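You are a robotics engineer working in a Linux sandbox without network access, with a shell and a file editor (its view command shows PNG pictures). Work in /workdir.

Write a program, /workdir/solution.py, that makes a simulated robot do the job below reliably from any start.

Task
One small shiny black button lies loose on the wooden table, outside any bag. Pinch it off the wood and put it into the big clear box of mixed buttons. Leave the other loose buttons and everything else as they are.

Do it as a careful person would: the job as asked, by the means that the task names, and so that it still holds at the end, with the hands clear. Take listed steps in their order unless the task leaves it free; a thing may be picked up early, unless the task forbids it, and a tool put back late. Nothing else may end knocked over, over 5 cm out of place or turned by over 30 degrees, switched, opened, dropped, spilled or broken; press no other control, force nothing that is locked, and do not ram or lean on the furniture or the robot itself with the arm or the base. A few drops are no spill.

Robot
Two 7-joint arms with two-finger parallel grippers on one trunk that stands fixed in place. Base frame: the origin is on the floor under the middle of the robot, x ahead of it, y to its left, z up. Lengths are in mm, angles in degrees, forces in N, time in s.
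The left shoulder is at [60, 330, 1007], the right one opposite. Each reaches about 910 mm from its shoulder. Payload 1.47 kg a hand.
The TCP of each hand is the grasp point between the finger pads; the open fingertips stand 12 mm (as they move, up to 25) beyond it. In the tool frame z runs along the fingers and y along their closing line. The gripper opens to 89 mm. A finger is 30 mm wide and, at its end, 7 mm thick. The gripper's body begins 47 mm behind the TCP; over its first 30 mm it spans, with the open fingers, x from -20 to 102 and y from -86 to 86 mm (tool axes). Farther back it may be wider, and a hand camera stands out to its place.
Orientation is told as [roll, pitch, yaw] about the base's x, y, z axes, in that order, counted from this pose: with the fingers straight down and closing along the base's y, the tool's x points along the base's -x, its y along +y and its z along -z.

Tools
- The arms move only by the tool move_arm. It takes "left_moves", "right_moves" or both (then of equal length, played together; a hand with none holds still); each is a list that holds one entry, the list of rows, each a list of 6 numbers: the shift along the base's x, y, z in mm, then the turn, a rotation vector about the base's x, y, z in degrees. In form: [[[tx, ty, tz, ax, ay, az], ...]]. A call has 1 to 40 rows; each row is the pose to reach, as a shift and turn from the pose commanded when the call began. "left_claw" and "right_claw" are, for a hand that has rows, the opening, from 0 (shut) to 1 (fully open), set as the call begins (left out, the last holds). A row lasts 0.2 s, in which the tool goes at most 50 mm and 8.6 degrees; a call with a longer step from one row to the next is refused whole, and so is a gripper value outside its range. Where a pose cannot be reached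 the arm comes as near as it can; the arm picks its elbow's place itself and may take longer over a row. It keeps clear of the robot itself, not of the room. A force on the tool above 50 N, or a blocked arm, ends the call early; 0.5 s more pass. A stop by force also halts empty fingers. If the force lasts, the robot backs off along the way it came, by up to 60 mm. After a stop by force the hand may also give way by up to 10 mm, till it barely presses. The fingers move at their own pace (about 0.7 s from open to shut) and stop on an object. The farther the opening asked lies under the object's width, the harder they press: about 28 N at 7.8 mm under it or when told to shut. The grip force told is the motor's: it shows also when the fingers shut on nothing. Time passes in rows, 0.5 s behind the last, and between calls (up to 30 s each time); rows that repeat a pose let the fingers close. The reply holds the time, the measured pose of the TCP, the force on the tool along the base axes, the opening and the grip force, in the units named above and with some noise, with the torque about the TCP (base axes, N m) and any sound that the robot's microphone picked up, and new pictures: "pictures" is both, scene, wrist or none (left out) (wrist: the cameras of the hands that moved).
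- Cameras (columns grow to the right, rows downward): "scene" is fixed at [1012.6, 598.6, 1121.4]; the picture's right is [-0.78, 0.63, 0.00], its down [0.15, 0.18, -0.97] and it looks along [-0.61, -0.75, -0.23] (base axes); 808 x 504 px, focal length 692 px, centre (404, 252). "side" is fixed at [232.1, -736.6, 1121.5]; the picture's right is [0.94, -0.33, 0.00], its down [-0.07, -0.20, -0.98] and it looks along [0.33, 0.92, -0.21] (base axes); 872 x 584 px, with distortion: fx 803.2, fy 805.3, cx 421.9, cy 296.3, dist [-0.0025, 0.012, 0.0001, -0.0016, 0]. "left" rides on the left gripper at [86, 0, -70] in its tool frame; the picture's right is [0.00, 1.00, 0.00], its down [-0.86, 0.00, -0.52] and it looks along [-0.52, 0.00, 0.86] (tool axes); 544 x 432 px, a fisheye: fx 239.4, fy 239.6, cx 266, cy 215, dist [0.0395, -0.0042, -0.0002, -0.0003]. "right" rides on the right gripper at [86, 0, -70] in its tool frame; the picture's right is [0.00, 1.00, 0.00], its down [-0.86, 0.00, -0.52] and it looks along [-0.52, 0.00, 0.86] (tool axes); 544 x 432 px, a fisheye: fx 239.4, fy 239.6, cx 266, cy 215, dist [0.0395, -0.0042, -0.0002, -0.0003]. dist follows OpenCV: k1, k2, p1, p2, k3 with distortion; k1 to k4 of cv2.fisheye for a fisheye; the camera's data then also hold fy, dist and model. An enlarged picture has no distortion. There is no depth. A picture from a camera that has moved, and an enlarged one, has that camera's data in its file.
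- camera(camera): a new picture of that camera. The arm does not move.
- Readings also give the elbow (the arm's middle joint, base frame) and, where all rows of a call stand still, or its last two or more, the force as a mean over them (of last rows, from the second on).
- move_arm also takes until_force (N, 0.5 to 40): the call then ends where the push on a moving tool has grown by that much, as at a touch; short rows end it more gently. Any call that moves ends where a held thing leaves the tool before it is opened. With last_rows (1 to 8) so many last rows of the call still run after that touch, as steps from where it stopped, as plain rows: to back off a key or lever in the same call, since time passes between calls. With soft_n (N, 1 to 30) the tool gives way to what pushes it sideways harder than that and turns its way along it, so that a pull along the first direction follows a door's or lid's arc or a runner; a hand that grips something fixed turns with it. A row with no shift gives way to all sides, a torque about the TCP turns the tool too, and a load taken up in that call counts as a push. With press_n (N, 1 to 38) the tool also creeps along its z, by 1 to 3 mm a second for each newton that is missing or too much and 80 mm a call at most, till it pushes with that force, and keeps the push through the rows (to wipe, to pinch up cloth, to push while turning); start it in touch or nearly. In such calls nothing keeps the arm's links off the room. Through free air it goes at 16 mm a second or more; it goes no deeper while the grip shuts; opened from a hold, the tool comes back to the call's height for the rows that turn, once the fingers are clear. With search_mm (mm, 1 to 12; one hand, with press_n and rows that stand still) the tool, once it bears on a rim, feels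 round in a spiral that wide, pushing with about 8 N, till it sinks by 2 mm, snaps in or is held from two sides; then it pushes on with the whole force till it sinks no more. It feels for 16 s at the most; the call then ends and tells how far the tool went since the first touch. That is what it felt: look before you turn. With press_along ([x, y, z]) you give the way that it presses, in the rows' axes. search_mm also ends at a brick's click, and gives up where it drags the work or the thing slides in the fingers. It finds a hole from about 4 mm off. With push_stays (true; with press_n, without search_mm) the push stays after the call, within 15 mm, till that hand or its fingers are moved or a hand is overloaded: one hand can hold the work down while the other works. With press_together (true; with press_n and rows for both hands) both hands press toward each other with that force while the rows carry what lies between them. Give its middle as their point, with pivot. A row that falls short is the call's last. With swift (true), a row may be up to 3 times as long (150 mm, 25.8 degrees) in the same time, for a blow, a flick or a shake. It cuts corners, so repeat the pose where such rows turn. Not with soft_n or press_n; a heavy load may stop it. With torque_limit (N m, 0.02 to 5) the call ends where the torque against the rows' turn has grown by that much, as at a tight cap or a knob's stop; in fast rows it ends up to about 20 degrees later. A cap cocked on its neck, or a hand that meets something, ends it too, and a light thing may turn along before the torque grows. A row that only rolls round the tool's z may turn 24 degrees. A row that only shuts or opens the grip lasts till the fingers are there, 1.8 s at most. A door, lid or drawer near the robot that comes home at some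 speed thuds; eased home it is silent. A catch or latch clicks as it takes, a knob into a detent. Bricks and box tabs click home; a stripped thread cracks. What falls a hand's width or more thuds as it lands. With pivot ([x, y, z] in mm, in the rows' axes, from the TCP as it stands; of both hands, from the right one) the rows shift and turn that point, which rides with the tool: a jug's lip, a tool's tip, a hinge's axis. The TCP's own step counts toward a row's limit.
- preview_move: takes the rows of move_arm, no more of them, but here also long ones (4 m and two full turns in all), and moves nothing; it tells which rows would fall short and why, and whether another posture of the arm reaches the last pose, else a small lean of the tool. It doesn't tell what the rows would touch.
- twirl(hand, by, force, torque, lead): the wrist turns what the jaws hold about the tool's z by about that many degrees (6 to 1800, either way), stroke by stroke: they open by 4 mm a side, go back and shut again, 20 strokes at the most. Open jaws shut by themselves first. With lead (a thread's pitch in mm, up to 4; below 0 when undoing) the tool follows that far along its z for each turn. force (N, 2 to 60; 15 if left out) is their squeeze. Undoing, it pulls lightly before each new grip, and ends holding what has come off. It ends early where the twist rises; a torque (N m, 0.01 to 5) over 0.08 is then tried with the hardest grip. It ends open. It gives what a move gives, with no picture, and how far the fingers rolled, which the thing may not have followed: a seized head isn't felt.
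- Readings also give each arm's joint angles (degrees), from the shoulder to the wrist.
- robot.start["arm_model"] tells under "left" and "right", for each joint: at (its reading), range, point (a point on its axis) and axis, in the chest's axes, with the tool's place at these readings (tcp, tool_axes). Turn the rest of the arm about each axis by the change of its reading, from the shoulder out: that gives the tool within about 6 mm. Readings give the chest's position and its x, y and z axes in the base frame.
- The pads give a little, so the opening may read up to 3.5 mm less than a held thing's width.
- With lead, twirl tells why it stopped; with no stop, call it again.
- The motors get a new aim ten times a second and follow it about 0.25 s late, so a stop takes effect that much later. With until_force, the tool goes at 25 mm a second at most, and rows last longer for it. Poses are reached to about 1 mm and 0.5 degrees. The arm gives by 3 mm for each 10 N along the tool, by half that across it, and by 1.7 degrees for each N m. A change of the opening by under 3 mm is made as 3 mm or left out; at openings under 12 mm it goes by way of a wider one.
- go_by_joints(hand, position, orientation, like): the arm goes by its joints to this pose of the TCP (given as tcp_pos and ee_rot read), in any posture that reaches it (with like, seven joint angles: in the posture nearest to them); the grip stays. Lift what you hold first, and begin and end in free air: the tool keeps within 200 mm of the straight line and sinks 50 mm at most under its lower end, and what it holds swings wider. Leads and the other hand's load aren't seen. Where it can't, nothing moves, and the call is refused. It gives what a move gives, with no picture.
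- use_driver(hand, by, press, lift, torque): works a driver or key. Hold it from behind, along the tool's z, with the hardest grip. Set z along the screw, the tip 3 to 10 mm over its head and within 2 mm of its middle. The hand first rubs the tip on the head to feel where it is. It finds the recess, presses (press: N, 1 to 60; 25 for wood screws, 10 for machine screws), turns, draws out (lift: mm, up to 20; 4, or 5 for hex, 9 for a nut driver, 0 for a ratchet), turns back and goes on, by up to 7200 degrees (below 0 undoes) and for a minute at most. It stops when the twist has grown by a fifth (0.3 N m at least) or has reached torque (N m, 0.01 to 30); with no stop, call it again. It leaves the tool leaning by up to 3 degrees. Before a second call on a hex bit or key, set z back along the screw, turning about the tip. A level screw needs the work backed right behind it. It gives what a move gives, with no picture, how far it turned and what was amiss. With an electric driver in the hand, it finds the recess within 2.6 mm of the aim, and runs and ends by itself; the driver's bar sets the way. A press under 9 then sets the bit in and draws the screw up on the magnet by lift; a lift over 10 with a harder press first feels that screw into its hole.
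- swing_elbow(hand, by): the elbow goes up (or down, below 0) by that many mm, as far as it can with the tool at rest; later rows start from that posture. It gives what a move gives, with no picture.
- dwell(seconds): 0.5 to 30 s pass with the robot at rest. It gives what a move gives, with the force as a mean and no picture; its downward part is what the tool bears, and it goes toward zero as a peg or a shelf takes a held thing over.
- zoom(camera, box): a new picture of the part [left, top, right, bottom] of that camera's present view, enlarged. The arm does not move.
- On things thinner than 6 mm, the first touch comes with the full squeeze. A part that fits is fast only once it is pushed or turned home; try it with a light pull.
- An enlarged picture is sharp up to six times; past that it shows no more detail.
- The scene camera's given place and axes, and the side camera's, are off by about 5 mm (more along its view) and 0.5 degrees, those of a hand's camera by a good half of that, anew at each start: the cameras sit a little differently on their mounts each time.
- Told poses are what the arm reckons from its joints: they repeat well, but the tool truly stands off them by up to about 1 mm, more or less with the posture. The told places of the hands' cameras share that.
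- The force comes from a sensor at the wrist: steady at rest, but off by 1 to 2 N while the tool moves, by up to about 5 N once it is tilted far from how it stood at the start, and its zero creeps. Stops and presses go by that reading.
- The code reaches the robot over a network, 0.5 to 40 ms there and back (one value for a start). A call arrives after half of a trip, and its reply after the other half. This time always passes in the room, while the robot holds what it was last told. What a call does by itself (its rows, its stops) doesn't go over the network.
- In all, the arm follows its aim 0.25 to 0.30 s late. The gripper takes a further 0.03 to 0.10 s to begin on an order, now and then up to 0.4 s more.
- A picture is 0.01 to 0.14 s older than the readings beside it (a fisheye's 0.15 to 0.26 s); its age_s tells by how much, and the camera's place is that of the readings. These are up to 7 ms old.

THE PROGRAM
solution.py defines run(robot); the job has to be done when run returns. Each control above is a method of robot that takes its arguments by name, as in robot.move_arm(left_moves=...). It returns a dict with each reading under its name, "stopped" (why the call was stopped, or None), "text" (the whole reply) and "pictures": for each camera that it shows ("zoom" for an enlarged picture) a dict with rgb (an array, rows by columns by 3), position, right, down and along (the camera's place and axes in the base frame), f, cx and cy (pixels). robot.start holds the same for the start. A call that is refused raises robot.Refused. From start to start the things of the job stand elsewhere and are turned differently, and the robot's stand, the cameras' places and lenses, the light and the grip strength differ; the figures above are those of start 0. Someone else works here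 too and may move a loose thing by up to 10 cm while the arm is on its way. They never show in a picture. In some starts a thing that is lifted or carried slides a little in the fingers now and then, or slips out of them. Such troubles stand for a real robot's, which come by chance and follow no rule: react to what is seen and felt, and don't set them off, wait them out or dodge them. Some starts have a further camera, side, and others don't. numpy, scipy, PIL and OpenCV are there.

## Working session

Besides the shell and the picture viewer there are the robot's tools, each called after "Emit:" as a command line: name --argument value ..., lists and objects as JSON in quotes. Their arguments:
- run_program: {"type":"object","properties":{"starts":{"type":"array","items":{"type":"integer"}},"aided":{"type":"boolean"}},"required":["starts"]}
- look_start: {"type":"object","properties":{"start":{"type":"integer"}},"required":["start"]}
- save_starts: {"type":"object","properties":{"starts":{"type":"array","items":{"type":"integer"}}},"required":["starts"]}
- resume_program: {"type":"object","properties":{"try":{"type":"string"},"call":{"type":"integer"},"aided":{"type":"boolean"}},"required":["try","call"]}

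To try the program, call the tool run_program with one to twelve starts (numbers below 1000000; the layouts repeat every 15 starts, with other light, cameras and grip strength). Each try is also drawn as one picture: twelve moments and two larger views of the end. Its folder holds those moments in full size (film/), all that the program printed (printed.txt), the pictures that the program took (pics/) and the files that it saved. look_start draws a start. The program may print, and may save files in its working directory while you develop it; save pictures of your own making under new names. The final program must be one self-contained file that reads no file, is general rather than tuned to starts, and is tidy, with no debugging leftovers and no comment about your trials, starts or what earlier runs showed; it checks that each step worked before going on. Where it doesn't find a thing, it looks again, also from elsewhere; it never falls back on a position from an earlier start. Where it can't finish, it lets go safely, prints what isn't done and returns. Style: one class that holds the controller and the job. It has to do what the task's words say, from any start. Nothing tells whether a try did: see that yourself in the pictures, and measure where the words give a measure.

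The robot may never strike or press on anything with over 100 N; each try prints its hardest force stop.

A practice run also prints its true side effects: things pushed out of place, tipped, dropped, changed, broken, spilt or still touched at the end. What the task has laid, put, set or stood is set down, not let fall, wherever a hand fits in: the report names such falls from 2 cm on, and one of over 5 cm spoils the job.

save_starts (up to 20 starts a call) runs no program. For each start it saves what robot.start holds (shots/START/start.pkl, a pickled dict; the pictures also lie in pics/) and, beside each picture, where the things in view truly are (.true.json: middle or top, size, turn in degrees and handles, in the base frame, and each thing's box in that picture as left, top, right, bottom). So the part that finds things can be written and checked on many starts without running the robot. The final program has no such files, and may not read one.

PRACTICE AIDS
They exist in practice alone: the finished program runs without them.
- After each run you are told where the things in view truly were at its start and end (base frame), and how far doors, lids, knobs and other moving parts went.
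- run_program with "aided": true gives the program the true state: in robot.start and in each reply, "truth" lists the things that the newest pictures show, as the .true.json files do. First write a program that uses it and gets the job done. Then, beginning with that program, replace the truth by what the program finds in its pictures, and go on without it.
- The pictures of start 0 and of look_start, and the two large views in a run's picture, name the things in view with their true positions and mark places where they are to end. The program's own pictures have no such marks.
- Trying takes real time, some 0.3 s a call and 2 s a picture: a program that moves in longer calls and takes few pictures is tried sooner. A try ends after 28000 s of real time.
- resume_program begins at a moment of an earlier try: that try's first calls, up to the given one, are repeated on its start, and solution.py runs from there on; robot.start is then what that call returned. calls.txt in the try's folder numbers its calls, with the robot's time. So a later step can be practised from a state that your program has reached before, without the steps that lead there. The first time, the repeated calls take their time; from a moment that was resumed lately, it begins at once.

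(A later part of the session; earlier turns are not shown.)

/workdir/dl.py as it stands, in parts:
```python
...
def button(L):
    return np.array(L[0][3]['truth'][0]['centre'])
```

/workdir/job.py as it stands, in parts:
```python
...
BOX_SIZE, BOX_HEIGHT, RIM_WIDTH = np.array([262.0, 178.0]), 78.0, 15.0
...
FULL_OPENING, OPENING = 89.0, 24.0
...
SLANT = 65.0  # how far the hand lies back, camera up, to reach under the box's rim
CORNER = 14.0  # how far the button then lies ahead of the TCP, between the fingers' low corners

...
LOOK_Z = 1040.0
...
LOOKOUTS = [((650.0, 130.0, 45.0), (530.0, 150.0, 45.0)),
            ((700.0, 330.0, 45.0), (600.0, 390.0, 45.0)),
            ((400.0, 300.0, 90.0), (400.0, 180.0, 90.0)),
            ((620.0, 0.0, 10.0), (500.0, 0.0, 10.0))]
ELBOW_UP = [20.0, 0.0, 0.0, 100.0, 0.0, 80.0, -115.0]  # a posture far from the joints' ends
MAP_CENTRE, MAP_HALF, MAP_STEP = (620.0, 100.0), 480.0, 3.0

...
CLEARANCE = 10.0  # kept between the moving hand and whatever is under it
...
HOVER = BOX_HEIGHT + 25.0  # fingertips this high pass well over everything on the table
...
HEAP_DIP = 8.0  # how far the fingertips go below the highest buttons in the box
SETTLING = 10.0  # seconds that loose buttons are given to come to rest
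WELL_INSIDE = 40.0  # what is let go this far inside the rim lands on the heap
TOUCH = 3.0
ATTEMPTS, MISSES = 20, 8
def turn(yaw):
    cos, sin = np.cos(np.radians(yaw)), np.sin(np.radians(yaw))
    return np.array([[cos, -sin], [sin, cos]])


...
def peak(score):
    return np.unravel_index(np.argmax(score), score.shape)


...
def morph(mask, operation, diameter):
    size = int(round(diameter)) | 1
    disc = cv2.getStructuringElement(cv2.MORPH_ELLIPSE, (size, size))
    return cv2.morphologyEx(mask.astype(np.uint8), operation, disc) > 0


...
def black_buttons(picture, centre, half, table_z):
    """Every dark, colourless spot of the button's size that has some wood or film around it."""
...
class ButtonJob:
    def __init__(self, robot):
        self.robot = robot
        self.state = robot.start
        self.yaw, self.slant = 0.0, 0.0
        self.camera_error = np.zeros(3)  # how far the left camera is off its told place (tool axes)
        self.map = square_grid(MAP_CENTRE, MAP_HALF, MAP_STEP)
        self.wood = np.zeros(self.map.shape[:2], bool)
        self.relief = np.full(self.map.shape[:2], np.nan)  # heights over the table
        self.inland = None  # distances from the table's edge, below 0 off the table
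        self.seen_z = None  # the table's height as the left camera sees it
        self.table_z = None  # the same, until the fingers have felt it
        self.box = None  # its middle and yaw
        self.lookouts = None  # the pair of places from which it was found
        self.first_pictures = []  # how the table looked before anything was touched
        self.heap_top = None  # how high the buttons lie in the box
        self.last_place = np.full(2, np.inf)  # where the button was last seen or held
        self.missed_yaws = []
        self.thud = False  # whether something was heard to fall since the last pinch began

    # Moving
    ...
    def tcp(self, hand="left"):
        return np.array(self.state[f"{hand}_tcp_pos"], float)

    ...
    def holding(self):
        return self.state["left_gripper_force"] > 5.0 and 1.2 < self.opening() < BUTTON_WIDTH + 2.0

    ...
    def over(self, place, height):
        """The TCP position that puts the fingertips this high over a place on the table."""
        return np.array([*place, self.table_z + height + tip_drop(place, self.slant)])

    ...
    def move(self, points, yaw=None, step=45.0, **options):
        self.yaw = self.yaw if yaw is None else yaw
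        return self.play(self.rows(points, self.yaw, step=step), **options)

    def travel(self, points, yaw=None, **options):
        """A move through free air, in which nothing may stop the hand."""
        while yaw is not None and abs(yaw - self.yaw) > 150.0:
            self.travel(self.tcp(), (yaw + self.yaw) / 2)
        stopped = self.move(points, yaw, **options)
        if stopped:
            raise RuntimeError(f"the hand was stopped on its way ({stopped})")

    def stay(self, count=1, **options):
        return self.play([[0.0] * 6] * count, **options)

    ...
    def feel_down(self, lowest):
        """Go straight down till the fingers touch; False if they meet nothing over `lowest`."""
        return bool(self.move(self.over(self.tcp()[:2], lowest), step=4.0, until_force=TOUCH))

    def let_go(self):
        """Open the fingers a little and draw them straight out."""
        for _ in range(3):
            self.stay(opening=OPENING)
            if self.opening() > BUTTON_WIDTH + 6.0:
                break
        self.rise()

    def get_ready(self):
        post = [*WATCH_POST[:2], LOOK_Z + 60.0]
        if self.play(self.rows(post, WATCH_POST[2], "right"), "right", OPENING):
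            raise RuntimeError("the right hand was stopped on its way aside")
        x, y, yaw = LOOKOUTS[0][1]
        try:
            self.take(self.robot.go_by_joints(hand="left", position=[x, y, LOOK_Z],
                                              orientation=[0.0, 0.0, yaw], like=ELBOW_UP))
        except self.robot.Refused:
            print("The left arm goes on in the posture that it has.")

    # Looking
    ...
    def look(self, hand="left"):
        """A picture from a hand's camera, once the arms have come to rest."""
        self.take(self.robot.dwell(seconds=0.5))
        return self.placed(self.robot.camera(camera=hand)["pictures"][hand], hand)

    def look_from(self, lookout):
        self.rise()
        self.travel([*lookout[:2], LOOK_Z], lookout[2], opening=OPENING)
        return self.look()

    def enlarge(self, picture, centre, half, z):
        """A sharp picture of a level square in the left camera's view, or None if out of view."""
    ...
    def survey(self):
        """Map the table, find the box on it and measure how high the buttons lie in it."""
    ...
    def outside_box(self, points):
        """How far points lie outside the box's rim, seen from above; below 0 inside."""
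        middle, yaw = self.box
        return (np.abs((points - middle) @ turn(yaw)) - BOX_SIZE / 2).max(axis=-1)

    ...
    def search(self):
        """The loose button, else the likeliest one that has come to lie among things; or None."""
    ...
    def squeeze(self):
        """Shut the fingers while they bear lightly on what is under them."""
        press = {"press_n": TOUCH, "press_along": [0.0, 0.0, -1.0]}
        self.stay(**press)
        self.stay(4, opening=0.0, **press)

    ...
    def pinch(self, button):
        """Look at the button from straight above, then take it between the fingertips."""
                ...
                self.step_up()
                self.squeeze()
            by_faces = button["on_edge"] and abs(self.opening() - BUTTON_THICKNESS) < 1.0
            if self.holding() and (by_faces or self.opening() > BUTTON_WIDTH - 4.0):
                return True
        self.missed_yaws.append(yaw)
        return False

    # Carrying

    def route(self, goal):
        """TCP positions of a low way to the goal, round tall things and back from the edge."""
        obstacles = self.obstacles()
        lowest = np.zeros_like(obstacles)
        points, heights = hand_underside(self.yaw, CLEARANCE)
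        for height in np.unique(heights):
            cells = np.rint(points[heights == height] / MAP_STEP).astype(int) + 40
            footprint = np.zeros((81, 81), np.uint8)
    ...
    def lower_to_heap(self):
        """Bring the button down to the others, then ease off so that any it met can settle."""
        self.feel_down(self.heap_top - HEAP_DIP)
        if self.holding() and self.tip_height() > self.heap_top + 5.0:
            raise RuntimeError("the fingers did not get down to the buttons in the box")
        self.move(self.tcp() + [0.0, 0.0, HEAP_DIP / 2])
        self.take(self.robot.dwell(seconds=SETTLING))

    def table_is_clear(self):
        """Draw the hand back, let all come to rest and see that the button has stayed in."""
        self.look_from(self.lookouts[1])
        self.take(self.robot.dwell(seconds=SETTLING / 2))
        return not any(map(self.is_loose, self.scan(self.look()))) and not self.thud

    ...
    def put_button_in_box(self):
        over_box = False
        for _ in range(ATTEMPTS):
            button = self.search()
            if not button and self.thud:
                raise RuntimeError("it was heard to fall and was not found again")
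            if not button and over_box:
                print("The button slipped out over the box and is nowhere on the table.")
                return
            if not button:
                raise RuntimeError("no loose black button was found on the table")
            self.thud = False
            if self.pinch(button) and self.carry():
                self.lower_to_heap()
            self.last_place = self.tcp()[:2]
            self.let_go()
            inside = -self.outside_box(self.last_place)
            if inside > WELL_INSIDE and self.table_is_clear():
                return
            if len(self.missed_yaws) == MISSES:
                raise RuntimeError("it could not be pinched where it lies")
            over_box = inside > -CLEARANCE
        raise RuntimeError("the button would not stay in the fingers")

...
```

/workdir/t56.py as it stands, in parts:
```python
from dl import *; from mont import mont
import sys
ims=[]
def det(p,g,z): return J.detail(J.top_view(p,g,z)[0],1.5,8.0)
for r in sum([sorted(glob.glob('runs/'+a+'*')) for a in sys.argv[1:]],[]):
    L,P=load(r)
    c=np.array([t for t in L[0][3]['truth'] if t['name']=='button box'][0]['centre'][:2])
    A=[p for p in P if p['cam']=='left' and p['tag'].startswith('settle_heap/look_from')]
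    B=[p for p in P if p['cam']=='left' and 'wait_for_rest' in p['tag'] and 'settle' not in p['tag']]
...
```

View /workdir/v/m.png

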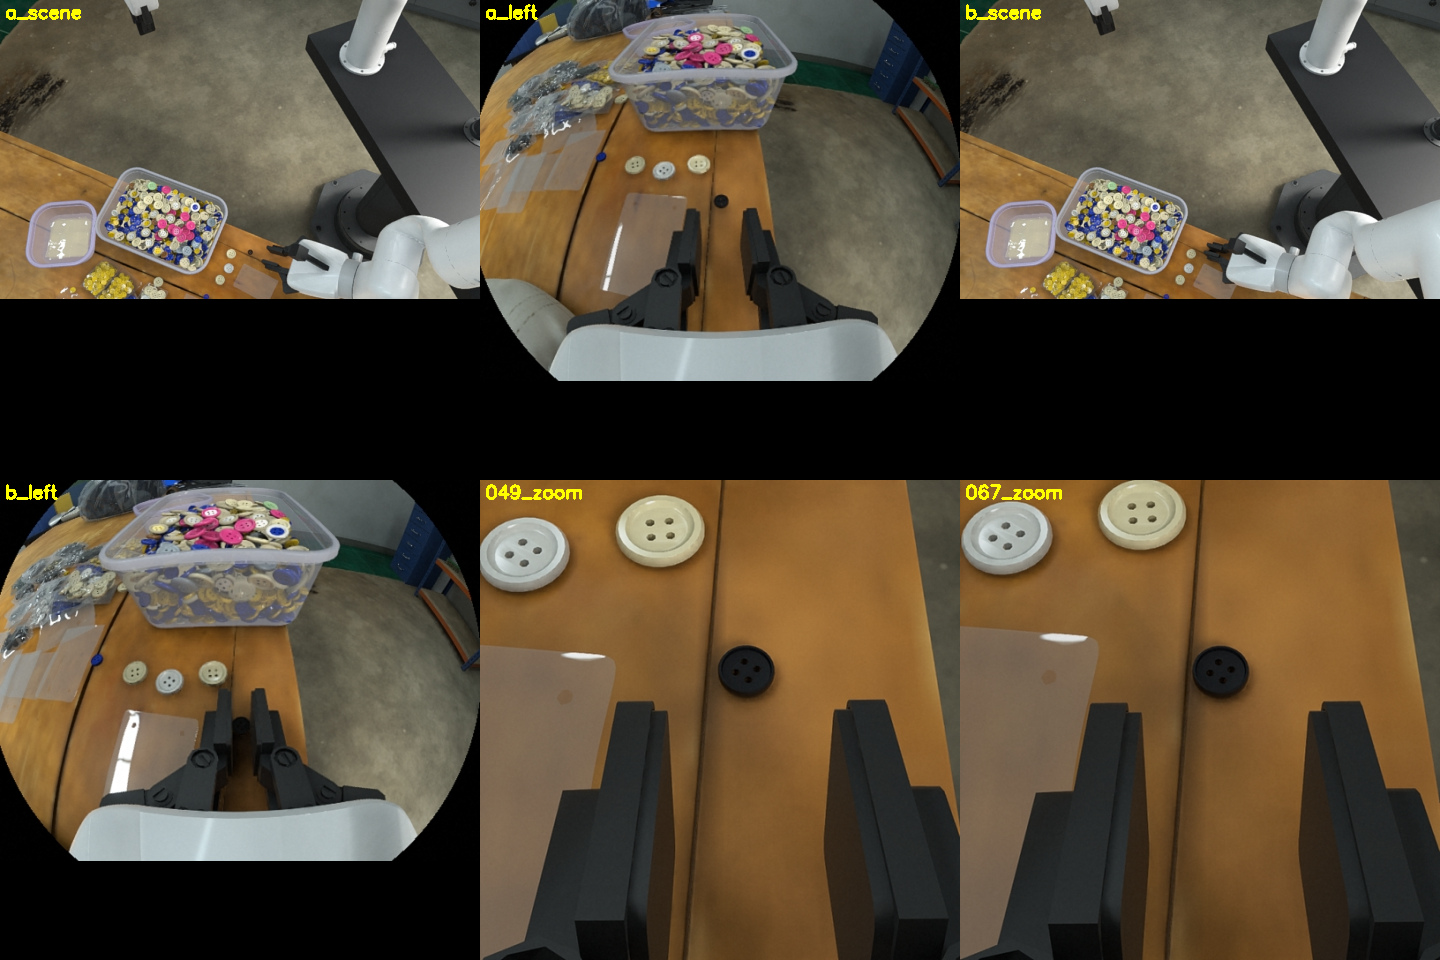

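```bash
cd /workdir; python3 - <<'E'
s=open('job.py').read()
def rep(a,b):
    global s
    assert s.count(a)==1,a
    s=s.replace(a,b)
rep("CORNER = 14.0","CORNER = 13.0")
rep('''ELBOW_UP = [20.0, 0.0, 0.0, 100.0, 0.0, 80.0, -115.0]  # a posture far from the joints' ends
''','''# Postures far from the joints' ends, with the hand upright and with it laid back.
UPRIGHT = [20.0, 0.0, 0.0, 100.0, 0.0, 80.0, -115.0]
LAID_BACK = [20.0, 0.0, 0.0, 130.0, 0.0, -20.0, 0.0]
''')
rep('''        x, y, yaw = LOOKOUTS[0][1]
        try:
            self.take(self.robot.go_by_joints(hand="left", position=[x, y, LOOK_Z],
                                              orientation=[0.0, 0.0, yaw], like=ELBOW_UP))
        except self.robot.Refused:
            print("The left arm goes on in the posture that it has.")
''','''        self.swing_to(*LOOKOUTS[0][1])
''')
rep('''    def get_ready(self):
''','''    def swing_to(self, x, y, yaw, slant=0.0):
        """Take the left arm to a place high up in a good posture; False if it has none there."""
        if self.tcp()[2] < LOOK_Z - 20.0:
            self.travel([*self.tcp()[:2], LOOK_Z])
        try:
            self.take(self.robot.go_by_joints(hand="left", position=[x, y, LOOK_Z],
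                                              orientation=[0.0, slant, yaw],
                                              like=LAID_BACK if slant else UPRIGHT))
        except self.robot.Refused:
            self.slant = 0.0
            return False
        self.yaw, self.slant = yaw, slant
        return True

    def get_ready(self):
''')
rep('''    # Carrying
''','''    def is_cramped(self, button):
        """Whether the box leaves an upright hand too little room to pinch the button."""
        return self.outside_box(button["place"]) < (45.0 if len(self.missed_yaws) > 1 else 15.0)

    def open_wood(self, near):
        """A place on the table, near this one, with bare wood all around."""
        room = ndimage.distance_transform_edt(morph(self.wood, cv2.MORPH_CLOSE, 3.0)) * MAP_STEP
        way = np.linalg.norm(self.map - near, axis=-1)
        return self.map[peak(np.minimum(room, 30.0) - way / 10.0)]

    def pinch_by_corners(self, place, outward):
        """Take the button between the low corners of the laid-back fingers and back off."""
        stand_off = self.tcp()
        picture = self.enlarge(self.look(), place, 35.0, self.table_z)
        picture["position"] = picture["position"] - picture["tool"] @ self.camera_error
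        buttons = black_buttons(picture, place, 35.0, self.table_z)
        if buttons:
            behind = max(buttons, key=lambda seen: seen["free"])["place"] + CORNER * outward
            self.move(self.over(behind, 3.0), step=12.0, until_force=TOUCH)
            self.feel_down(-20.0)
            self.squeeze()
            if not self.holding():
                self.stay(4, opening=OPENING)
            self.move([self.tcp() + [*(4.0 * outward), 10.0], stand_off], step=15.0)
        return self.holding()

    def draw_out(self, place):
        """Reach under the box's rim with the hand laid back and move the button to open wood."""
        middle, yaw = self.box
        spot = (place - middle) @ turn(yaw)
        side = np.argmax(np.abs(spot) - BOX_SIZE / 2)
        outward = np.sign(spot[side]) * turn(yaw)[:, side]
        stand_off = place + 85.0 * outward
        if not self.swing_to(*stand_off, np.degrees(np.arctan2(outward[1], outward[0])), SLANT):
            return
        self.travel(self.over(stand_off, HOVER), opening=OPENING)
        if not self.feel_down(CLEARANCE) and self.pinch_by_corners(place, outward):
            self.last_place = self.open_wood(stand_off)
            self.move(self.over(self.last_place + CORNER * outward, CLEARANCE))
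            self.feel_down(-20.0)
        self.let_go()
        self.swing_to(*self.lookouts[1])

    # Carrying
''')
rep('''        over_box = False
        for _ in range(ATTEMPTS):
''','''        over_box = drawing = False
        for _ in range(ATTEMPTS):
''')
rep('''            self.thud = False
            if self.pinch(button)''','''            self.thud = over_box = False
            drawing = not drawing and self.is_cramped(button)
            if drawing:
                self.draw_out(button["place"])
                continue
            if self.pinch(button)''')
rep('''        self.take(self.robot.dwell(seconds=SETTLING))
''','''        self.take(self.robot.dwell(seconds=SETTLING / 3))
''')
rep('''SETTLING = 10.0  # seconds that loose buttons are given to come to rest''','''SETTLING = 30.0  # seconds that stirred buttons are given to come to rest''')
rep('''        self.look_from(self.lookouts[1])
        self.take(self.robot.dwell(seconds=SETTLING / 2))
''','''        self.look_from(self.lookouts[1])
        self.take(self.robot.dwell(seconds=SETTLING))
''')
open('job.py','w').write(s)
E
cat > exp15.py <<'E'

class Y(ButtonJob):
    def take(self, reply):
        ButtonJob.take(self, reply)
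        b = [t for t in reply.get("truth") or [] if t["name"] == "small button" and t["size"][0] == 12.0]
        if b: self.b = np.array(b[0]["centre"], float); self.bt = b[0]["tilt"]
        b = [t for t in reply.get("truth") or [] if t["name"] == "button box"]
        if b: self.tb = np.array(b[0]["centre"][:2], float)
        if self.slant and reply.get("left_joint angles"): self.J.append(reply["left_joint angles"] + [reply["left_elbow"][2]])
    def loc(self): return ",".join(f"{v:.0f}" for v in [*((self.b[:2] - self.tb) @ turn(-44)), self.b[2] - 740])
    def lay(self, goal):
        """test fixture: put the button at a box-local place with the laid-back hand"""
        out = -turn(-44)[:, 0]; place = self.b[:2].copy(); g = self.tb + turn(-44) @ goal
        assert self.swing_to(*(place + 85 * out), 136.0, SLANT)
        self.travel(self.over(place + 85 * out, CLEARANCE), opening=OPENING)
        for _ in range(3):
            if self.pinch_by_corners(self.b[:2].copy(), out):
                self.move([self.over(g + 60 * out, CLEARANCE), self.over(g + 20 * out, 5)], step=20.); self.move(self.over(g + CORNER * out, 2), step=5.0, until_force=TOUCH); self.feel_down(-20); self.stay(4, opening=OPENING)
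                self.move([self.tcp() + [*(4 * out), 10], self.over(g + 85 * out, CLEARANCE)], step=15.0); break
        self.let_go(); self.swing_to(*self.lookouts[1]); self.look(); self.stay()
    def go(self, goals):
        self.J = []; self.get_ready(); self.survey()
        for _ in range(4):
            ok = self.pinch(self.search())
            if ok: self.move(self.route(self.tb + turn(-44) @ [-215, -18])); ok = self.holding(); self.feel_down(-20)
            self.let_go()
            if ok: break
        self.look(); self.stay(); t0 = self.tb.copy()
        for goal in goals:
            self.lay(goal); print(self.loc(), end=" ")
            for _ in range(2):
                b = self.search()
                if not b: print("unseen"); break
                print(f"d={self.outside_box(b['place']):.0f}", end=" "); self.draw_out(b["place"]); self.look(); self.stay(); print(">", self.loc(), end=" ")
                if self.outside_box(self.b[:2]) > 40: break
            print(";", end=" ")
            if self.outside_box(self.b[:2]) < 40: break
        J = np.array(self.J); print("\n", J.min(0).round(), J.max(0).round(), self.tb - t0)
        self.move([300.0, 620.0, 1150.0], 150.0)
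E
cat job.py exp15.py > solution.py; cat >> solution.py <<'E'
def run(robot): Y(robot).go([(-140, 27), (-136, -10), (-133, 45), (-128, 10)])
E
```

```text
(no output)
```

Emit:
run_program --starts '[162,165,170,163]' --aided true

```text
start 162: the program crashed; ended at 110 s after 91 calls; force stops 0; side effects: none; picture: runs/056_start162/film.png
truly, at the start (base frame, mm): small button middle [538.0, 53.0, 741.0], turned -79.0 degrees; button box middle [722.0, -70.0, 779.0], turned -44.0 degrees; zip bag middle [581.0, 124.0, 740.0]; baseball cap middle [577.0, 317.0, 768.0]
truly, at the end (base frame, mm): small button middle [334.0, 281.0, 741.0], turned 137.0 degrees; button box middle [722.0, -70.0, 779.0], turned -44.0 degrees; baseball cap middle [577.0, 317.0, 768.0]; zip bag middle [581.0, 124.0, 740.0]
-523,-17,1 d=386 Traceback (most recent call last):
  File "<frozen runpy>", line 203, in _run_module_as_main
  File "<frozen runpy>", line 88, in _run_code
  File "solution.py", line 849, in run
    def run(robot): Y(robot).go([(-140, 27), (-136, -10), (-133, 45), (-128, 10)])
                    ~~~~~~~~~~~^^^^^^^^^^^^^^^^^^^^^^^^^^^^^^^^^^^^^^^^^^^^^^^^^^^
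  File "solution.py", line 843, in go
    print(f"d={self.outside_box(b['place']):.0f}", end=" "); self.draw_out(b["place"]); self.look(); self.stay(); print(">", self.loc(), end=" ")
                                                             ~~~~~~~~~~~~~^^^^^^^^^^^^
  File "solution.py", line 697, in draw_out
    if not self.feel_down(CLEARANCE) and self.pinch_by_corners(place, outward):
           ~~~~~~~~~~~~~~^^^^^^^^^^^
  File "solution.py", line 393, in feel_down
    return bool(self.move(self.over(self.tcp()[:2], lowest), step=4.0, until_force=TOUCH))
                ~~~~~~~~~^^^^^^^^^^^^^^^^^^^^^^^^^^^^^^^^^^^^^^^^^^^^^^^^^^^^^^^^^^^^^^^^
  File "solution.py", line 374, in move
    return self.play(self.rows(points, self.yaw, step=step), **options)
           ~~~~~~~~~^^^^^^^^^^^^^^^^^^^^^^^^^^^^^^^^^^^^^^^^^^^^^^^^^^^
  File "solution.py", line 369, in play
    self.take(self.robot.move_arm(**options))
              ~~~~~~~~~~~~~~~~~~~^^^^^^^^^^^
           ~~~~~~~~~~~~^^
Refused: the rows must be a list of 1 to 40 entries

start 165: the program ran to its end; ended at 140 s after 97 calls; force stops 0; side effects: none; picture: runs/056_start165/film.png
truly, at the start (base frame, mm): small button middle [443.0, 164.0, 741.0], turned 13.0 degrees; button box middle [652.0, -70.0, 779.0], turned -44.0 degrees; baseball cap middle [507.0, 317.0, 768.0]; zip bag middle [511.0, 124.0, 740.0]; large button middle [554.0, 71.0, 742.0], turned 12.0 degrees; large button middle [581.0, 87.0, 742.0], turned -28.0 degrees; large button middle [538.0, 44.0, 742.0], turned 52.0 degrees; small button middle [621.0, 109.0, 741.0], turned 79.0 degrees; zip bag middle [649.0, 133.0, 741.0]; zip bag middle [681.0, 209.0, 741.0]; zip bag middle [681.0, 191.0, 740.0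]; zip bag middle [713.0, 235.0, 742.0]; zip bag middle [705.0, 124.0, 743.0]; bag of a few white buttons middle [732.0, 285.0, 743.0], turned -45.0 degrees
truly, at the end (base frame, mm): small button middle [570.0, 79.0, 741.0], turned -91.0 degrees; button box middle [652.0, -70.0, 779.0], turned -44.0 degrees
-141,27,1 d=3 > -162,48,3 d=23 > -162,50,1 ; 
 [  20.  -78. -125.  100.  -66.  -95. -114. 1043.] [1.400e+02 6.100e+01 1.000e+00 1.580e+02 7.000e+00 7.600e+01 3.900e+01
 1.303e+03] [0. 0.]

start 170: the program ran to its end; ended at 302 s after 224 calls; force stops 0; side effects: cap was pushed out of place; picture: runs/056_start170/film.png
truly, at the start (base frame, mm): small button middle [415.0, 275.0, 741.0], turned 134.0 degrees; button box middle [722.0, 0.0, 779.0], turned -44.0 degrees; baseball cap middle [578.0, 387.0, 768.0]; large button middle [608.0, 114.0, 742.0], turned 52.0 degrees; zip bag middle [581.0, 195.0, 740.0]
truly, at the end (base frame, mm): small button middle [552.0, 142.0, 741.0], turned 135.0 degrees; button box middle [726.0, -4.0, 779.0], turned -44.0 degrees
-140,27,1 d=7 > -224,-17,1 ; -136,-10,1 d=3 > -221,-17,1 ; -136,43,1 d=3 > -220,98,1 ; -137,11,1 d=-1 > -227,-16,1 ; 
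 [  20.  -90. -123.   99.  -16.  -42. -115.  987.] [ 1.380e+02  5.000e+00  1.000e+00  1.590e+02  3.600e+01  7.600e+01
 -4.800e+01  1.295e+03] [ 4. -4.]

start 163: the program crashed; ended at 208 s after 155 calls; force stops 0; side effects: none; picture: runs/056_start163/film.png
truly, at the start (base frame, mm): small button middle [401.0, 169.0, 741.0], turned -130.0 degrees; button box middle [687.0, -106.0, 779.0], turned -44.0 degrees; baseball cap middle [542.0, 281.0, 768.0]; zip bag middle [546.0, 89.0, 740.0]; large button middle [573.0, 8.0, 742.0], turned 52.0 degrees; large button middle [590.0, 36.0, 742.0], turned 12.0 degrees; large button middle [616.0, 51.0, 742.0], turned -28.0 degrees; small button middle [656.0, 73.0, 741.0], turned 79.0 degrees; zip bag middle [685.0, 98.0, 741.0]; zip bag middle [717.0, 173.0, 741.0]; zip bag middle [716.0, 156.0, 740.0]; large button middle [743.0, 4.0, 742.0], turned 110.0 degrees
truly, at the end (base frame, mm): small button middle [521.0, 39.0, 741.0], turned -132.0 degrees; button box middle [687.0, -106.0, 779.0], turned -44.0 degrees; baseball cap middle [543.0, 281.0, 767.0]; zip bag middle [546.0, 89.0, 740.0]; large button middle [590.0, 36.0, 742.0], turned 12.0 degrees; large button middle [616.0, 51.0, 742.0], turned -28.0 degrees; large button middle [573.0, 8.0, 742.0], turned 52.0 degrees; small button middle [656.0, 73.0, 741.0], turned 79.0 degrees; zip bag middle [685.0, 98.0, 741.0]; zip bag middle [717.0, 173.0, 741.0]; zip bag middle [716.0, 156.0, 740.0]; zip bag middle [741.0, 88.0, 743.0]; zip bag middle [748.0, 200.0, 742.0]; bag of a few white buttons middle [767.0, 249.0, 743.0], turned -45.0 degrees; large button middle [743.0, 4.0, 742.0], turned 110.0 degrees; bag of large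 cream buttons middle [787.0, 48.0, 753.0], turned -45.0 degrees
-141,25,1 d=8 > -236,-9,1 ; -137,-11,1 d=3 > -137,-11,1 d=3 > -220,-11,1 ; Traceback (most recent call last):
  File "<frozen runpy>", line 203, in _run_module_as_main
  File "<frozen runpy>", line 88, in _run_code
  File "solution.py", line 849, in run
    def run(robot): Y(robot).go([(-140, 27), (-136, -10), (-133, 45), (-128, 10)])
                    ~~~~~~~~~~~^^^^^^^^^^^^^^^^^^^^^^^^^^^^^^^^^^^^^^^^^^^^^^^^^^^
  File "solution.py", line 839, in go
    self.lay(goal); print(self.loc(), end=" ")
    ~~~~~~~~^^^^^^
  File "solution.py", line 823, in lay
    assert self.swing_to(*(place + 85 * out), 136.0, SLANT)
           ~~~~~~~~~~~~~^^^^^^^^^^^^^^^^^^^^^^^^^^^^^^^^^^^
AssertionError
```

```bash
cd /workdir; python3 - <<'E'
s=open('exp15.py').read()
s=s.replace('''        if self.slant and reply.get''','''        import sys
        fr = sys._getframe(1); names = []
        while fr and fr.f_code.co_name != "go": names.append(fr.f_code.co_name); fr = fr.f_back
        if hasattr(self, "b") and hasattr(self, "tb") and reply.get("left_joint angles"):
            cap = [t["centre"][:2] for t in reply.get("truth") or [] if "cap" in t["name"]]
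            print("/".join(n for n in names[::-1] if n not in ("play", "move")), (reply.get("stopped") or "")[30:60], ((self.tcp()[:2] - self.tb) @ turn(-44)).round(), round(self.tcp()[2] - 740), np.round(reply["left_ee_rot"]), reply["left_gripper_width"], self.loc(), np.round(reply["left_joint angles"]).astype(int), np.round(reply["left_elbow"]).astype(int), cap, file=open("log.txt", "a"))
        if self.slant and reply.get''')
s=s.replace("[-215, -18]","[-200, -18]")
open('exp15.py','w').write(s)
E
cat job.py exp15.py > solution.py; cat >> solution.py <<'E'
def run(robot): Y(robot).go([(-140, 27)])
E
```

```text
(no output)
```

Emit:
run_program --starts '[162,165,170]' --aided true

```text
start 162: the program ran to its end; ended at 113 s after 85 calls; force stops 0; side effects: none; picture: runs/057_start162/film.png
truly, at the start (base frame, mm): small button middle [538.0, 53.0, 741.0], turned -79.0 degrees; button box middle [722.0, -70.0, 779.0], turned -44.0 degrees; zip bag middle [581.0, 124.0, 740.0]; baseball cap middle [577.0, 317.0, 768.0]
truly, at the end (base frame, mm): small button middle [540.0, 91.0, 741.0], turned -79.0 degrees; button box middle [722.0, -70.0, 779.0], turned -44.0 degrees
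-141,28,1 d=5 > -243,-11,1 ; 
 [  -7.  -71. -136.   99.  -67.  -70. -114. 1071.] [ 154.   57.   11.  149.   -0.   76.   42. 1301.] [0. 0.]

start 165: the program ran to its end; ended at 109 s after 76 calls; force stops 0; side effects: none; picture: runs/057_start165/film.png
truly, at the start (base frame, mm): small button middle [443.0, 164.0, 741.0], turned 13.0 degrees; button box middle [652.0, -70.0, 779.0], turned -44.0 degrees; baseball cap middle [507.0, 317.0, 768.0]; zip bag middle [511.0, 124.0, 740.0]; large button middle [554.0, 71.0, 742.0], turned 12.0 degrees; large button middle [581.0, 87.0, 742.0], turned -28.0 degrees; large button middle [538.0, 44.0, 742.0], turned 52.0 degrees; small button middle [621.0, 109.0, 741.0], turned 79.0 degrees; zip bag middle [649.0, 133.0, 741.0]; zip bag middle [681.0, 209.0, 741.0]; zip bag middle [681.0, 191.0, 740.0]; zip bag middle [713.0, 235.0, 742.0]; zip bag middle [705.0, 124.0, 743.0]; bag of a few white buttons middle [732.0, 285.0, 743.0], turned -45.0 degrees
truly, at the end (base frame, mm): small button middle [478.0, 86.0, 741.0], turned 14.0 degrees; button box middle [652.0, -70.0, 779.0], turned -44.0 degrees
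-142,27,1 d=4 > -234,-9,1 ; 
 [  20.  -68. -140.   99.  -38.  -92. -114. 1086.] [1.550e+02 6.200e+01 1.000e+00 1.600e+02 1.000e+00 7.600e+01 2.900e+01
 1.295e+03] [0. 0.]

start 170: the program ran to its end; ended at 115 s after 78 calls; force stops 0; side effects: none; picture: runs/057_start170/film.png
truly, at the start (base frame, mm): small button middle [415.0, 275.0, 741.0], turned 134.0 degrees; button box middle [722.0, 0.0, 779.0], turned -44.0 degrees; baseball cap middle [578.0, 387.0, 768.0]; large button middle [608.0, 114.0, 742.0], turned 52.0 degrees; zip bag middle [581.0, 195.0, 740.0]
truly, at the end (base frame, mm): small button middle [549.0, 144.0, 741.0], turned 135.0 degrees; button box middle [722.0, 0.0, 779.0], turned -44.0 degrees
-140,26,1 d=7 > -224,-17,1 ; 
 [  19.  -86. -120.   99.   -9.  -41. -114. 1004.] [ 131.    5.    2.  156.   27.   76.  -58. 1295.] [0. 0.]
```

```bash
cd /workdir; for s in 162 165; do echo == $s; grep -E "^(lay|draw_out)" runs/057_start$s/log.txt | grep -v "/look" | sed 's/pinch_by_corners/pbc/; s/  */ /g; s/\. / /g; s/\.\]/]/g' | cut -c1-170 | head -34; done
```

```text
== 162
lay/swing_to/travel [-200 -18] 299 [ 0 0 45] 23.6 -200,-21,1 [ 23 20 7 80 -2 81 -105] [ 194 266 1265] [[577.0, 317.0]]
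lay/swing_to [-285 -20] 300 [ 0 65 136] 23.6 -200,-21,1 [ 80 -32 -63 156 -20 -19 -16] [ 84 469 1269] [[577.0, 317.0]]
lay/travel [-284 -21] 36 [ 0 65 136] 23.6 -200,-21,1 [ 144 -63 -136 149 -23 -58 -50] [ 307 462 1108] [[577.0, 317.0]]
lay/pbc [-213 -21] 31 [ -0 65 136] 23.6 -200,-21,1 [ 152 -67 -133 137 -16 -53 -50] [ 329 427 1090] [[577.0, 317.0]]
lay/pbc/feel_down the force on the tool changed [-212 -20] 25 [ -0 65 136] 23.6 -200,-21,1 [ 153 -68 -134 136 -17 -54 -50] [ 331 427 1084] [[577.0, 317.0]]
lay/pbc/squeeze/stay [-212 -20] 25 [ -0 65 136] 23.6 -200,-21,1 [ 153 -68 -134 136 -17 -54 -50] [ 331 427 1083] [[577.0, 317.0]]
lay/pbc/squeeze/stay [-212 -20] 25 [ -0 65 136] 12.0 -200,-20,1 [ 153 -68 -134 136 -16 -54 -50] [ 331 426 1084] [[577.0, 317.0]]
lay/pbc [-285 -21] 35 [ 0 65 136] 12.0 -273,-21,12 [ 143 -64 -135 149 -22 -58 -52] [ 306 468 1103] [[577.0, 317.0]]
lay [-159 27] 32 [ 0 65 136] 12.0 -147,27,9 [ 153 -69 -131 124 -17 -42 -49] [ 333 425 1079] []
lay [-153 27] 29 [ 0 65 136] 12.0 -141,28,6 [ 154 -70 -132 122 -16 -41 -49] [ 335 422 1075] []
lay/feel_down the force on the tool changed [-153 28] 25 [ 0 65 136] 12.0 -141,28,1 [ 154 -71 -132 122 -17 -42 -49] [ 336 422 1071] []
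lay/stay [-154 27] 24 [ 0 65 136] 24.4 -141,28,1 [ 154 -71 -132 122 -17 -42 -49] [ 336 422 1071] []
lay [-225 27] 38 [ 0 65 136] 24.4 -141,28,1 [ 143 -66 -132 136 -21 -46 -50] [ 309 467 1095] [[577.0, 317.0]]
lay/let_go/stay [-224 27] 38 [ 0 65 136] 24.4 -141,28,1 [ 143 -66 -132 136 -21 -46 -50] [ 309 467 1094] [[577.0, 317.0]]
lay/let_go/rise [-225 27] 129 [ -0 65 136] 24.4 -141,28,1 [ 137 -50 -121 143 -16 -40 -42] [ 266 463 1175] [[577.0, 317.0]]
lay/swing_to/travel [-225 26] 300 [ -0 65 136] 24.4 -141,28,1 [105 -33 -84 142 -14 -16 -26] [ 150 465 1257] [[577.0, 317.0]]
lay/swing_to [-290 25] 300 [ 0 0 45] 24.4 -141,28,1 [ 20 5 2 99 0 76 -114] [ 133 303 1294] [[577.0, 317.0]]
lay/stay [-290 25] 300 [ 0 0 45] 24.4 -141,28,1 [ 20 5 1 99 0 76 -114] [ 133 303 1294] [[577.0, 317.0]]
draw_out/swing_to [-231 26] 300 [ 0 65 137] 24.4 -141,28,1 [ -9 6 11 131 -71 -39 45] [ 143 333 1293] [[577.0, 317.0]]
draw_out/travel [-230 26] 131 [ -1 65 135] 24.4 -141,28,1 [ 0 32 7 138 -41 -54 4] [ 259 324 1229] [[577.0, 317.0]]
draw_out/feel_down [-230 26] 37 [ 1 65 136] 24.4 -141,28,1 [ 2 50 6 131 -36 -63 -4] [ 318 317 1155] [[577.0, 317.0]]
draw_out/pbc [-154 27] 30 [ -1 65 135] 24.4 -141,28,1 [ 5 56 9 117 -33 -54 -3] [ 329 297 1130] []
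draw_out/pbc/feel_down the force on the tool changed [-154 27] 24 [ -1 65 135] 24.4 -141,28,1 [ 5 57 9 116 -33 -54 -3] [ 331 297 1125] []
draw_out/pbc/squeeze/stay [-154 27] 24 [ -1 65 135] 24.0 -141,28,1 [ 5 57 9 116 -33 -54 -3] [ 331 297 1125] []
draw_out/pbc/squeeze/stay [-154 26] 24 [ 0 65 136] 12.0 -141,27,1 [ 5 57 9 116 -33 -55 -3] [ 332 297 1124] []
draw_out/pbc [-231 26] 37 [ 0 65 136] 12.0 -218,27,14 [ 1 50 7 131 -36 -62 -5] [ 317 318 1156] [[582.0, 315.0]]
draw_out [-256 -12] 37 [ 0 65 136] 12.0 -243,-11,14 [ 4 48 7 140 -31 -68 -10] [ 313 305 1162] [[582.0, 315.0]]
draw_out/feel_down the force on the tool changed [-256 -11] 24 [ 0 65 136] 12.0 -243,-11,1 [ 4 51 7 138 -31 -69 -10] [ 320 304 1150] [[582.0, 315.0]]
draw_out/let_go/stay [-256 -11] 24 [ -0 65 136] 24.4 -243,-11,1 [ 4 52 7 138 -31 -70 -11] [ 321 304 1148] [[582.0, 315.0]]
draw_out/let_go/rise [-256 -12] 130 [ 0 65 136] 24.4 -243,-11,1 [ 1 28 9 147 -35 -58 -1] [ 245 319 1240] [[582.0, 315.0]]
draw_out/swing_to/travel [-257 -11] 300 [ -0 65 136] 24.4 -243,-11,1 [ -7 -2 11 140 -67 -39 42] [ 104 326 1301] [[582.0, 315.0]]
draw_out/swing_to [-291 26] 300 [-0 0 45] 24.4 -243,-11,1 [ 16 5 6 99 0 76 -114] [ 132 305 1295] [[582.0, 315.0]]
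== 165
lay/swing_to/travel [-201 -19] 300 [-0 -0 45] 24.3 -203,-19,1 [ 32 7 0 97 0 76 -102] [ 132 284 1292] [[507.0, 317.0]]
lay/swing_to [-288 -19] 300 [ -0 65 136] 24.3 -203,-19,1 [ 59 -39 -41 169 -18 -18 -13] [ 11 477 1261] [[507.0, 317.0]]
lay/travel [-288 -19] 37 [ 0 65 136] 24.3 -203,-19,1 [ 146 -64 -139 160 -23 -71 -54] [ 313 456 1099] [[507.0, 317.0]]
lay/pbc [-213 -20] 31 [ 0 65 136] 24.3 -203,-19,1 [ 154 -67 -134 148 -14 -65 -53] [ 331 422 1089] [[507.0, 317.0]]
lay/pbc/feel_down the force on the tool changed [-213 -21] 24 [ 0 65 136] 24.3 -203,-19,1 [ 155 -67 -135 147 -15 -66 -52] [ 334 416 1086] [[507.0, 317.0]]
lay/pbc/squeeze/stay [-214 -20] 24 [ 0 65 136] 24.3 -203,-19,1 [ 155 -67 -135 147 -15 -65 -52] [ 333 417 1086] [[507.0, 317.0]]
lay/pbc/squeeze/stay [-214 -20] 24 [ -0 65 136] 11.5 -203,-21,1 [ 155 -67 -135 147 -15 -66 -52] [ 333 417 1087] [[507.0, 317.0]]
lay/pbc [-288 -19] 36 [ -0 65 136] 11.5 -277,-20,13 [ 147 -64 -140 160 -23 -71 -53] [ 314 454 1100] [[507.0, 317.0]]
lay [-159 27] 32 [ -0 65 136] 11.5 -148,27,10 [ 154 -66 -133 136 -16 -53 -49] [ 329 421 1095] []
lay [-153 28] 30 [ -0 65 136] 11.5 -142,27,7 [ 155 -66 -133 135 -15 -53 -49] [ 332 417 1091] []
lay/feel_down the force on the tool changed [-154 27] 24 [ -0 65 136] 11.5 -142,27,1 [ 154 -68 -134 134 -16 -53 -50] [ 333 419 1086] []
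lay/stay [-154 27] 24 [ -0 65 136] 24.0 -142,27,1 [ 154 -68 -134 134 -16 -53 -50] [ 333 419 1086] []
lay [-225 28] 38 [ -0 65 136] 24.0 -142,27,1 [ 145 -63 -135 148 -21 -57 -50] [ 309 461 1106] [[507.0, 317.0]]
lay/let_go/stay [-224 28] 38 [ -0 65 136] 24.0 -142,27,1 [ 145 -63 -135 148 -21 -57 -50] [ 309 461 1106] [[507.0, 317.0]]
lay/let_go/rise [-225 28] 131 [ 1 65 137] 24.0 -142,27,1 [ 135 -44 -120 155 -15 -49 -40] [ 250 456 1198] [[507.0, 317.0]]
lay/swing_to/travel [-225 27] 299 [ -0 65 136] 24.0 -142,27,1 [ 83 -30 -65 155 -20 -19 -15] [ 92 462 1272] [[507.0, 317.0]]
lay/swing_to [-240 74] 301 [ 0 0 45] 24.0 -142,27,1 [ 20 5 1 99 0 76 -114] [ 131 303 1295] [[507.0, 317.0]]
lay/stay [-240 74] 300 [ 0 0 45] 24.0 -142,27,1 [ 20 5 1 99 0 76 -114] [ 131 303 1295] [[507.0, 317.0]]
draw_out/swing_to [-227 30] 300 [ -0 65 136] 24.0 -142,27,1 [ 71 -16 -64 148 -60 -29 26] [ 86 398 1296] [[507.0, 317.0]]
draw_out/travel [-227 30] 130 [ -0 65 136] 24.0 -142,27,1 [ 57 41 -50 147 -38 -79 29] [ 214 170 1205] [[507.0, 317.0]]
draw_out/feel_down [-227 31] 38 [ 1 65 137] 24.0 -142,27,1 [ 48 60 -37 139 -26 -88 26] [ 265 146 1119] [[507.0, 317.0]]
draw_out/pbc [-154 25] 31 [ -1 65 135] 24.0 -142,27,1 [ 50 61 -35 127 -24 -77 29] [ 262 139 1113] []
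draw_out/pbc/feel_down the force on the tool changed [-154 24] 24 [ -1 65 135] 24.0 -142,27,1 [ 49 62 -34 127 -23 -78 28] [ 264 139 1108] []
draw_out/pbc/squeeze/stay [-154 24] 24 [ -1 65 135] 24.0 -142,27,1 [ 49 62 -34 127 -23 -78 28] [ 264 139 1108] []
draw_out/pbc/squeeze/stay [-154 25] 24 [ -1 65 135] 11.5 -142,25,1 [ 49 62 -34 127 -23 -78 28] [ 265 139 1108] []
draw_out/pbc [-228 30] 38 [ 1 65 137] 11.5 -217,30,15 [ 48 60 -37 139 -26 -88 25] [ 266 147 1120] [[507.0, 317.0]]
draw_out [-245 -8] 37 [ -0 65 136] 11.5 -234,-9,14 [ 52 58 -34 146 -20 -90 22] [ 248 133 1126] [[507.0, 317.0]]
draw_out/feel_down the force on the tool changed [-245 -8] 24 [ -0 65 136] 11.5 -234,-9,1 [ 52 61 -33 144 -20 -92 22] [ 254 129 1111] [[507.0, 317.0]]
draw_out/let_go/stay [-245 -8] 24 [ -0 65 136] 24.0 -234,-9,1 [ 52 61 -33 144 -20 -92 22] [ 254 129 1111] [[507.0, 317.0]]
draw_out/let_go/rise [-245 -9] 130 [ -0 65 136] 24.0 -234,-9,1 [ 60 36 -47 155 -33 -78 23] [ 193 176 1224] [[507.0, 317.0]]
draw_out/swing_to/travel [-246 -9] 300 [ 0 65 136] 24.0 -234,-9,1 [ 65 -25 -49 160 -34 -24 4] [ 56 432 1287] [[507.0, 317.0]]
draw_out/swing_to [-241 74] 300 [-0 -0 45] 24.0 -234,-9,1 [ 31 5 -11 100 1 76 -114] [ 129 299 1295] [[507.0, 317.0]]
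```

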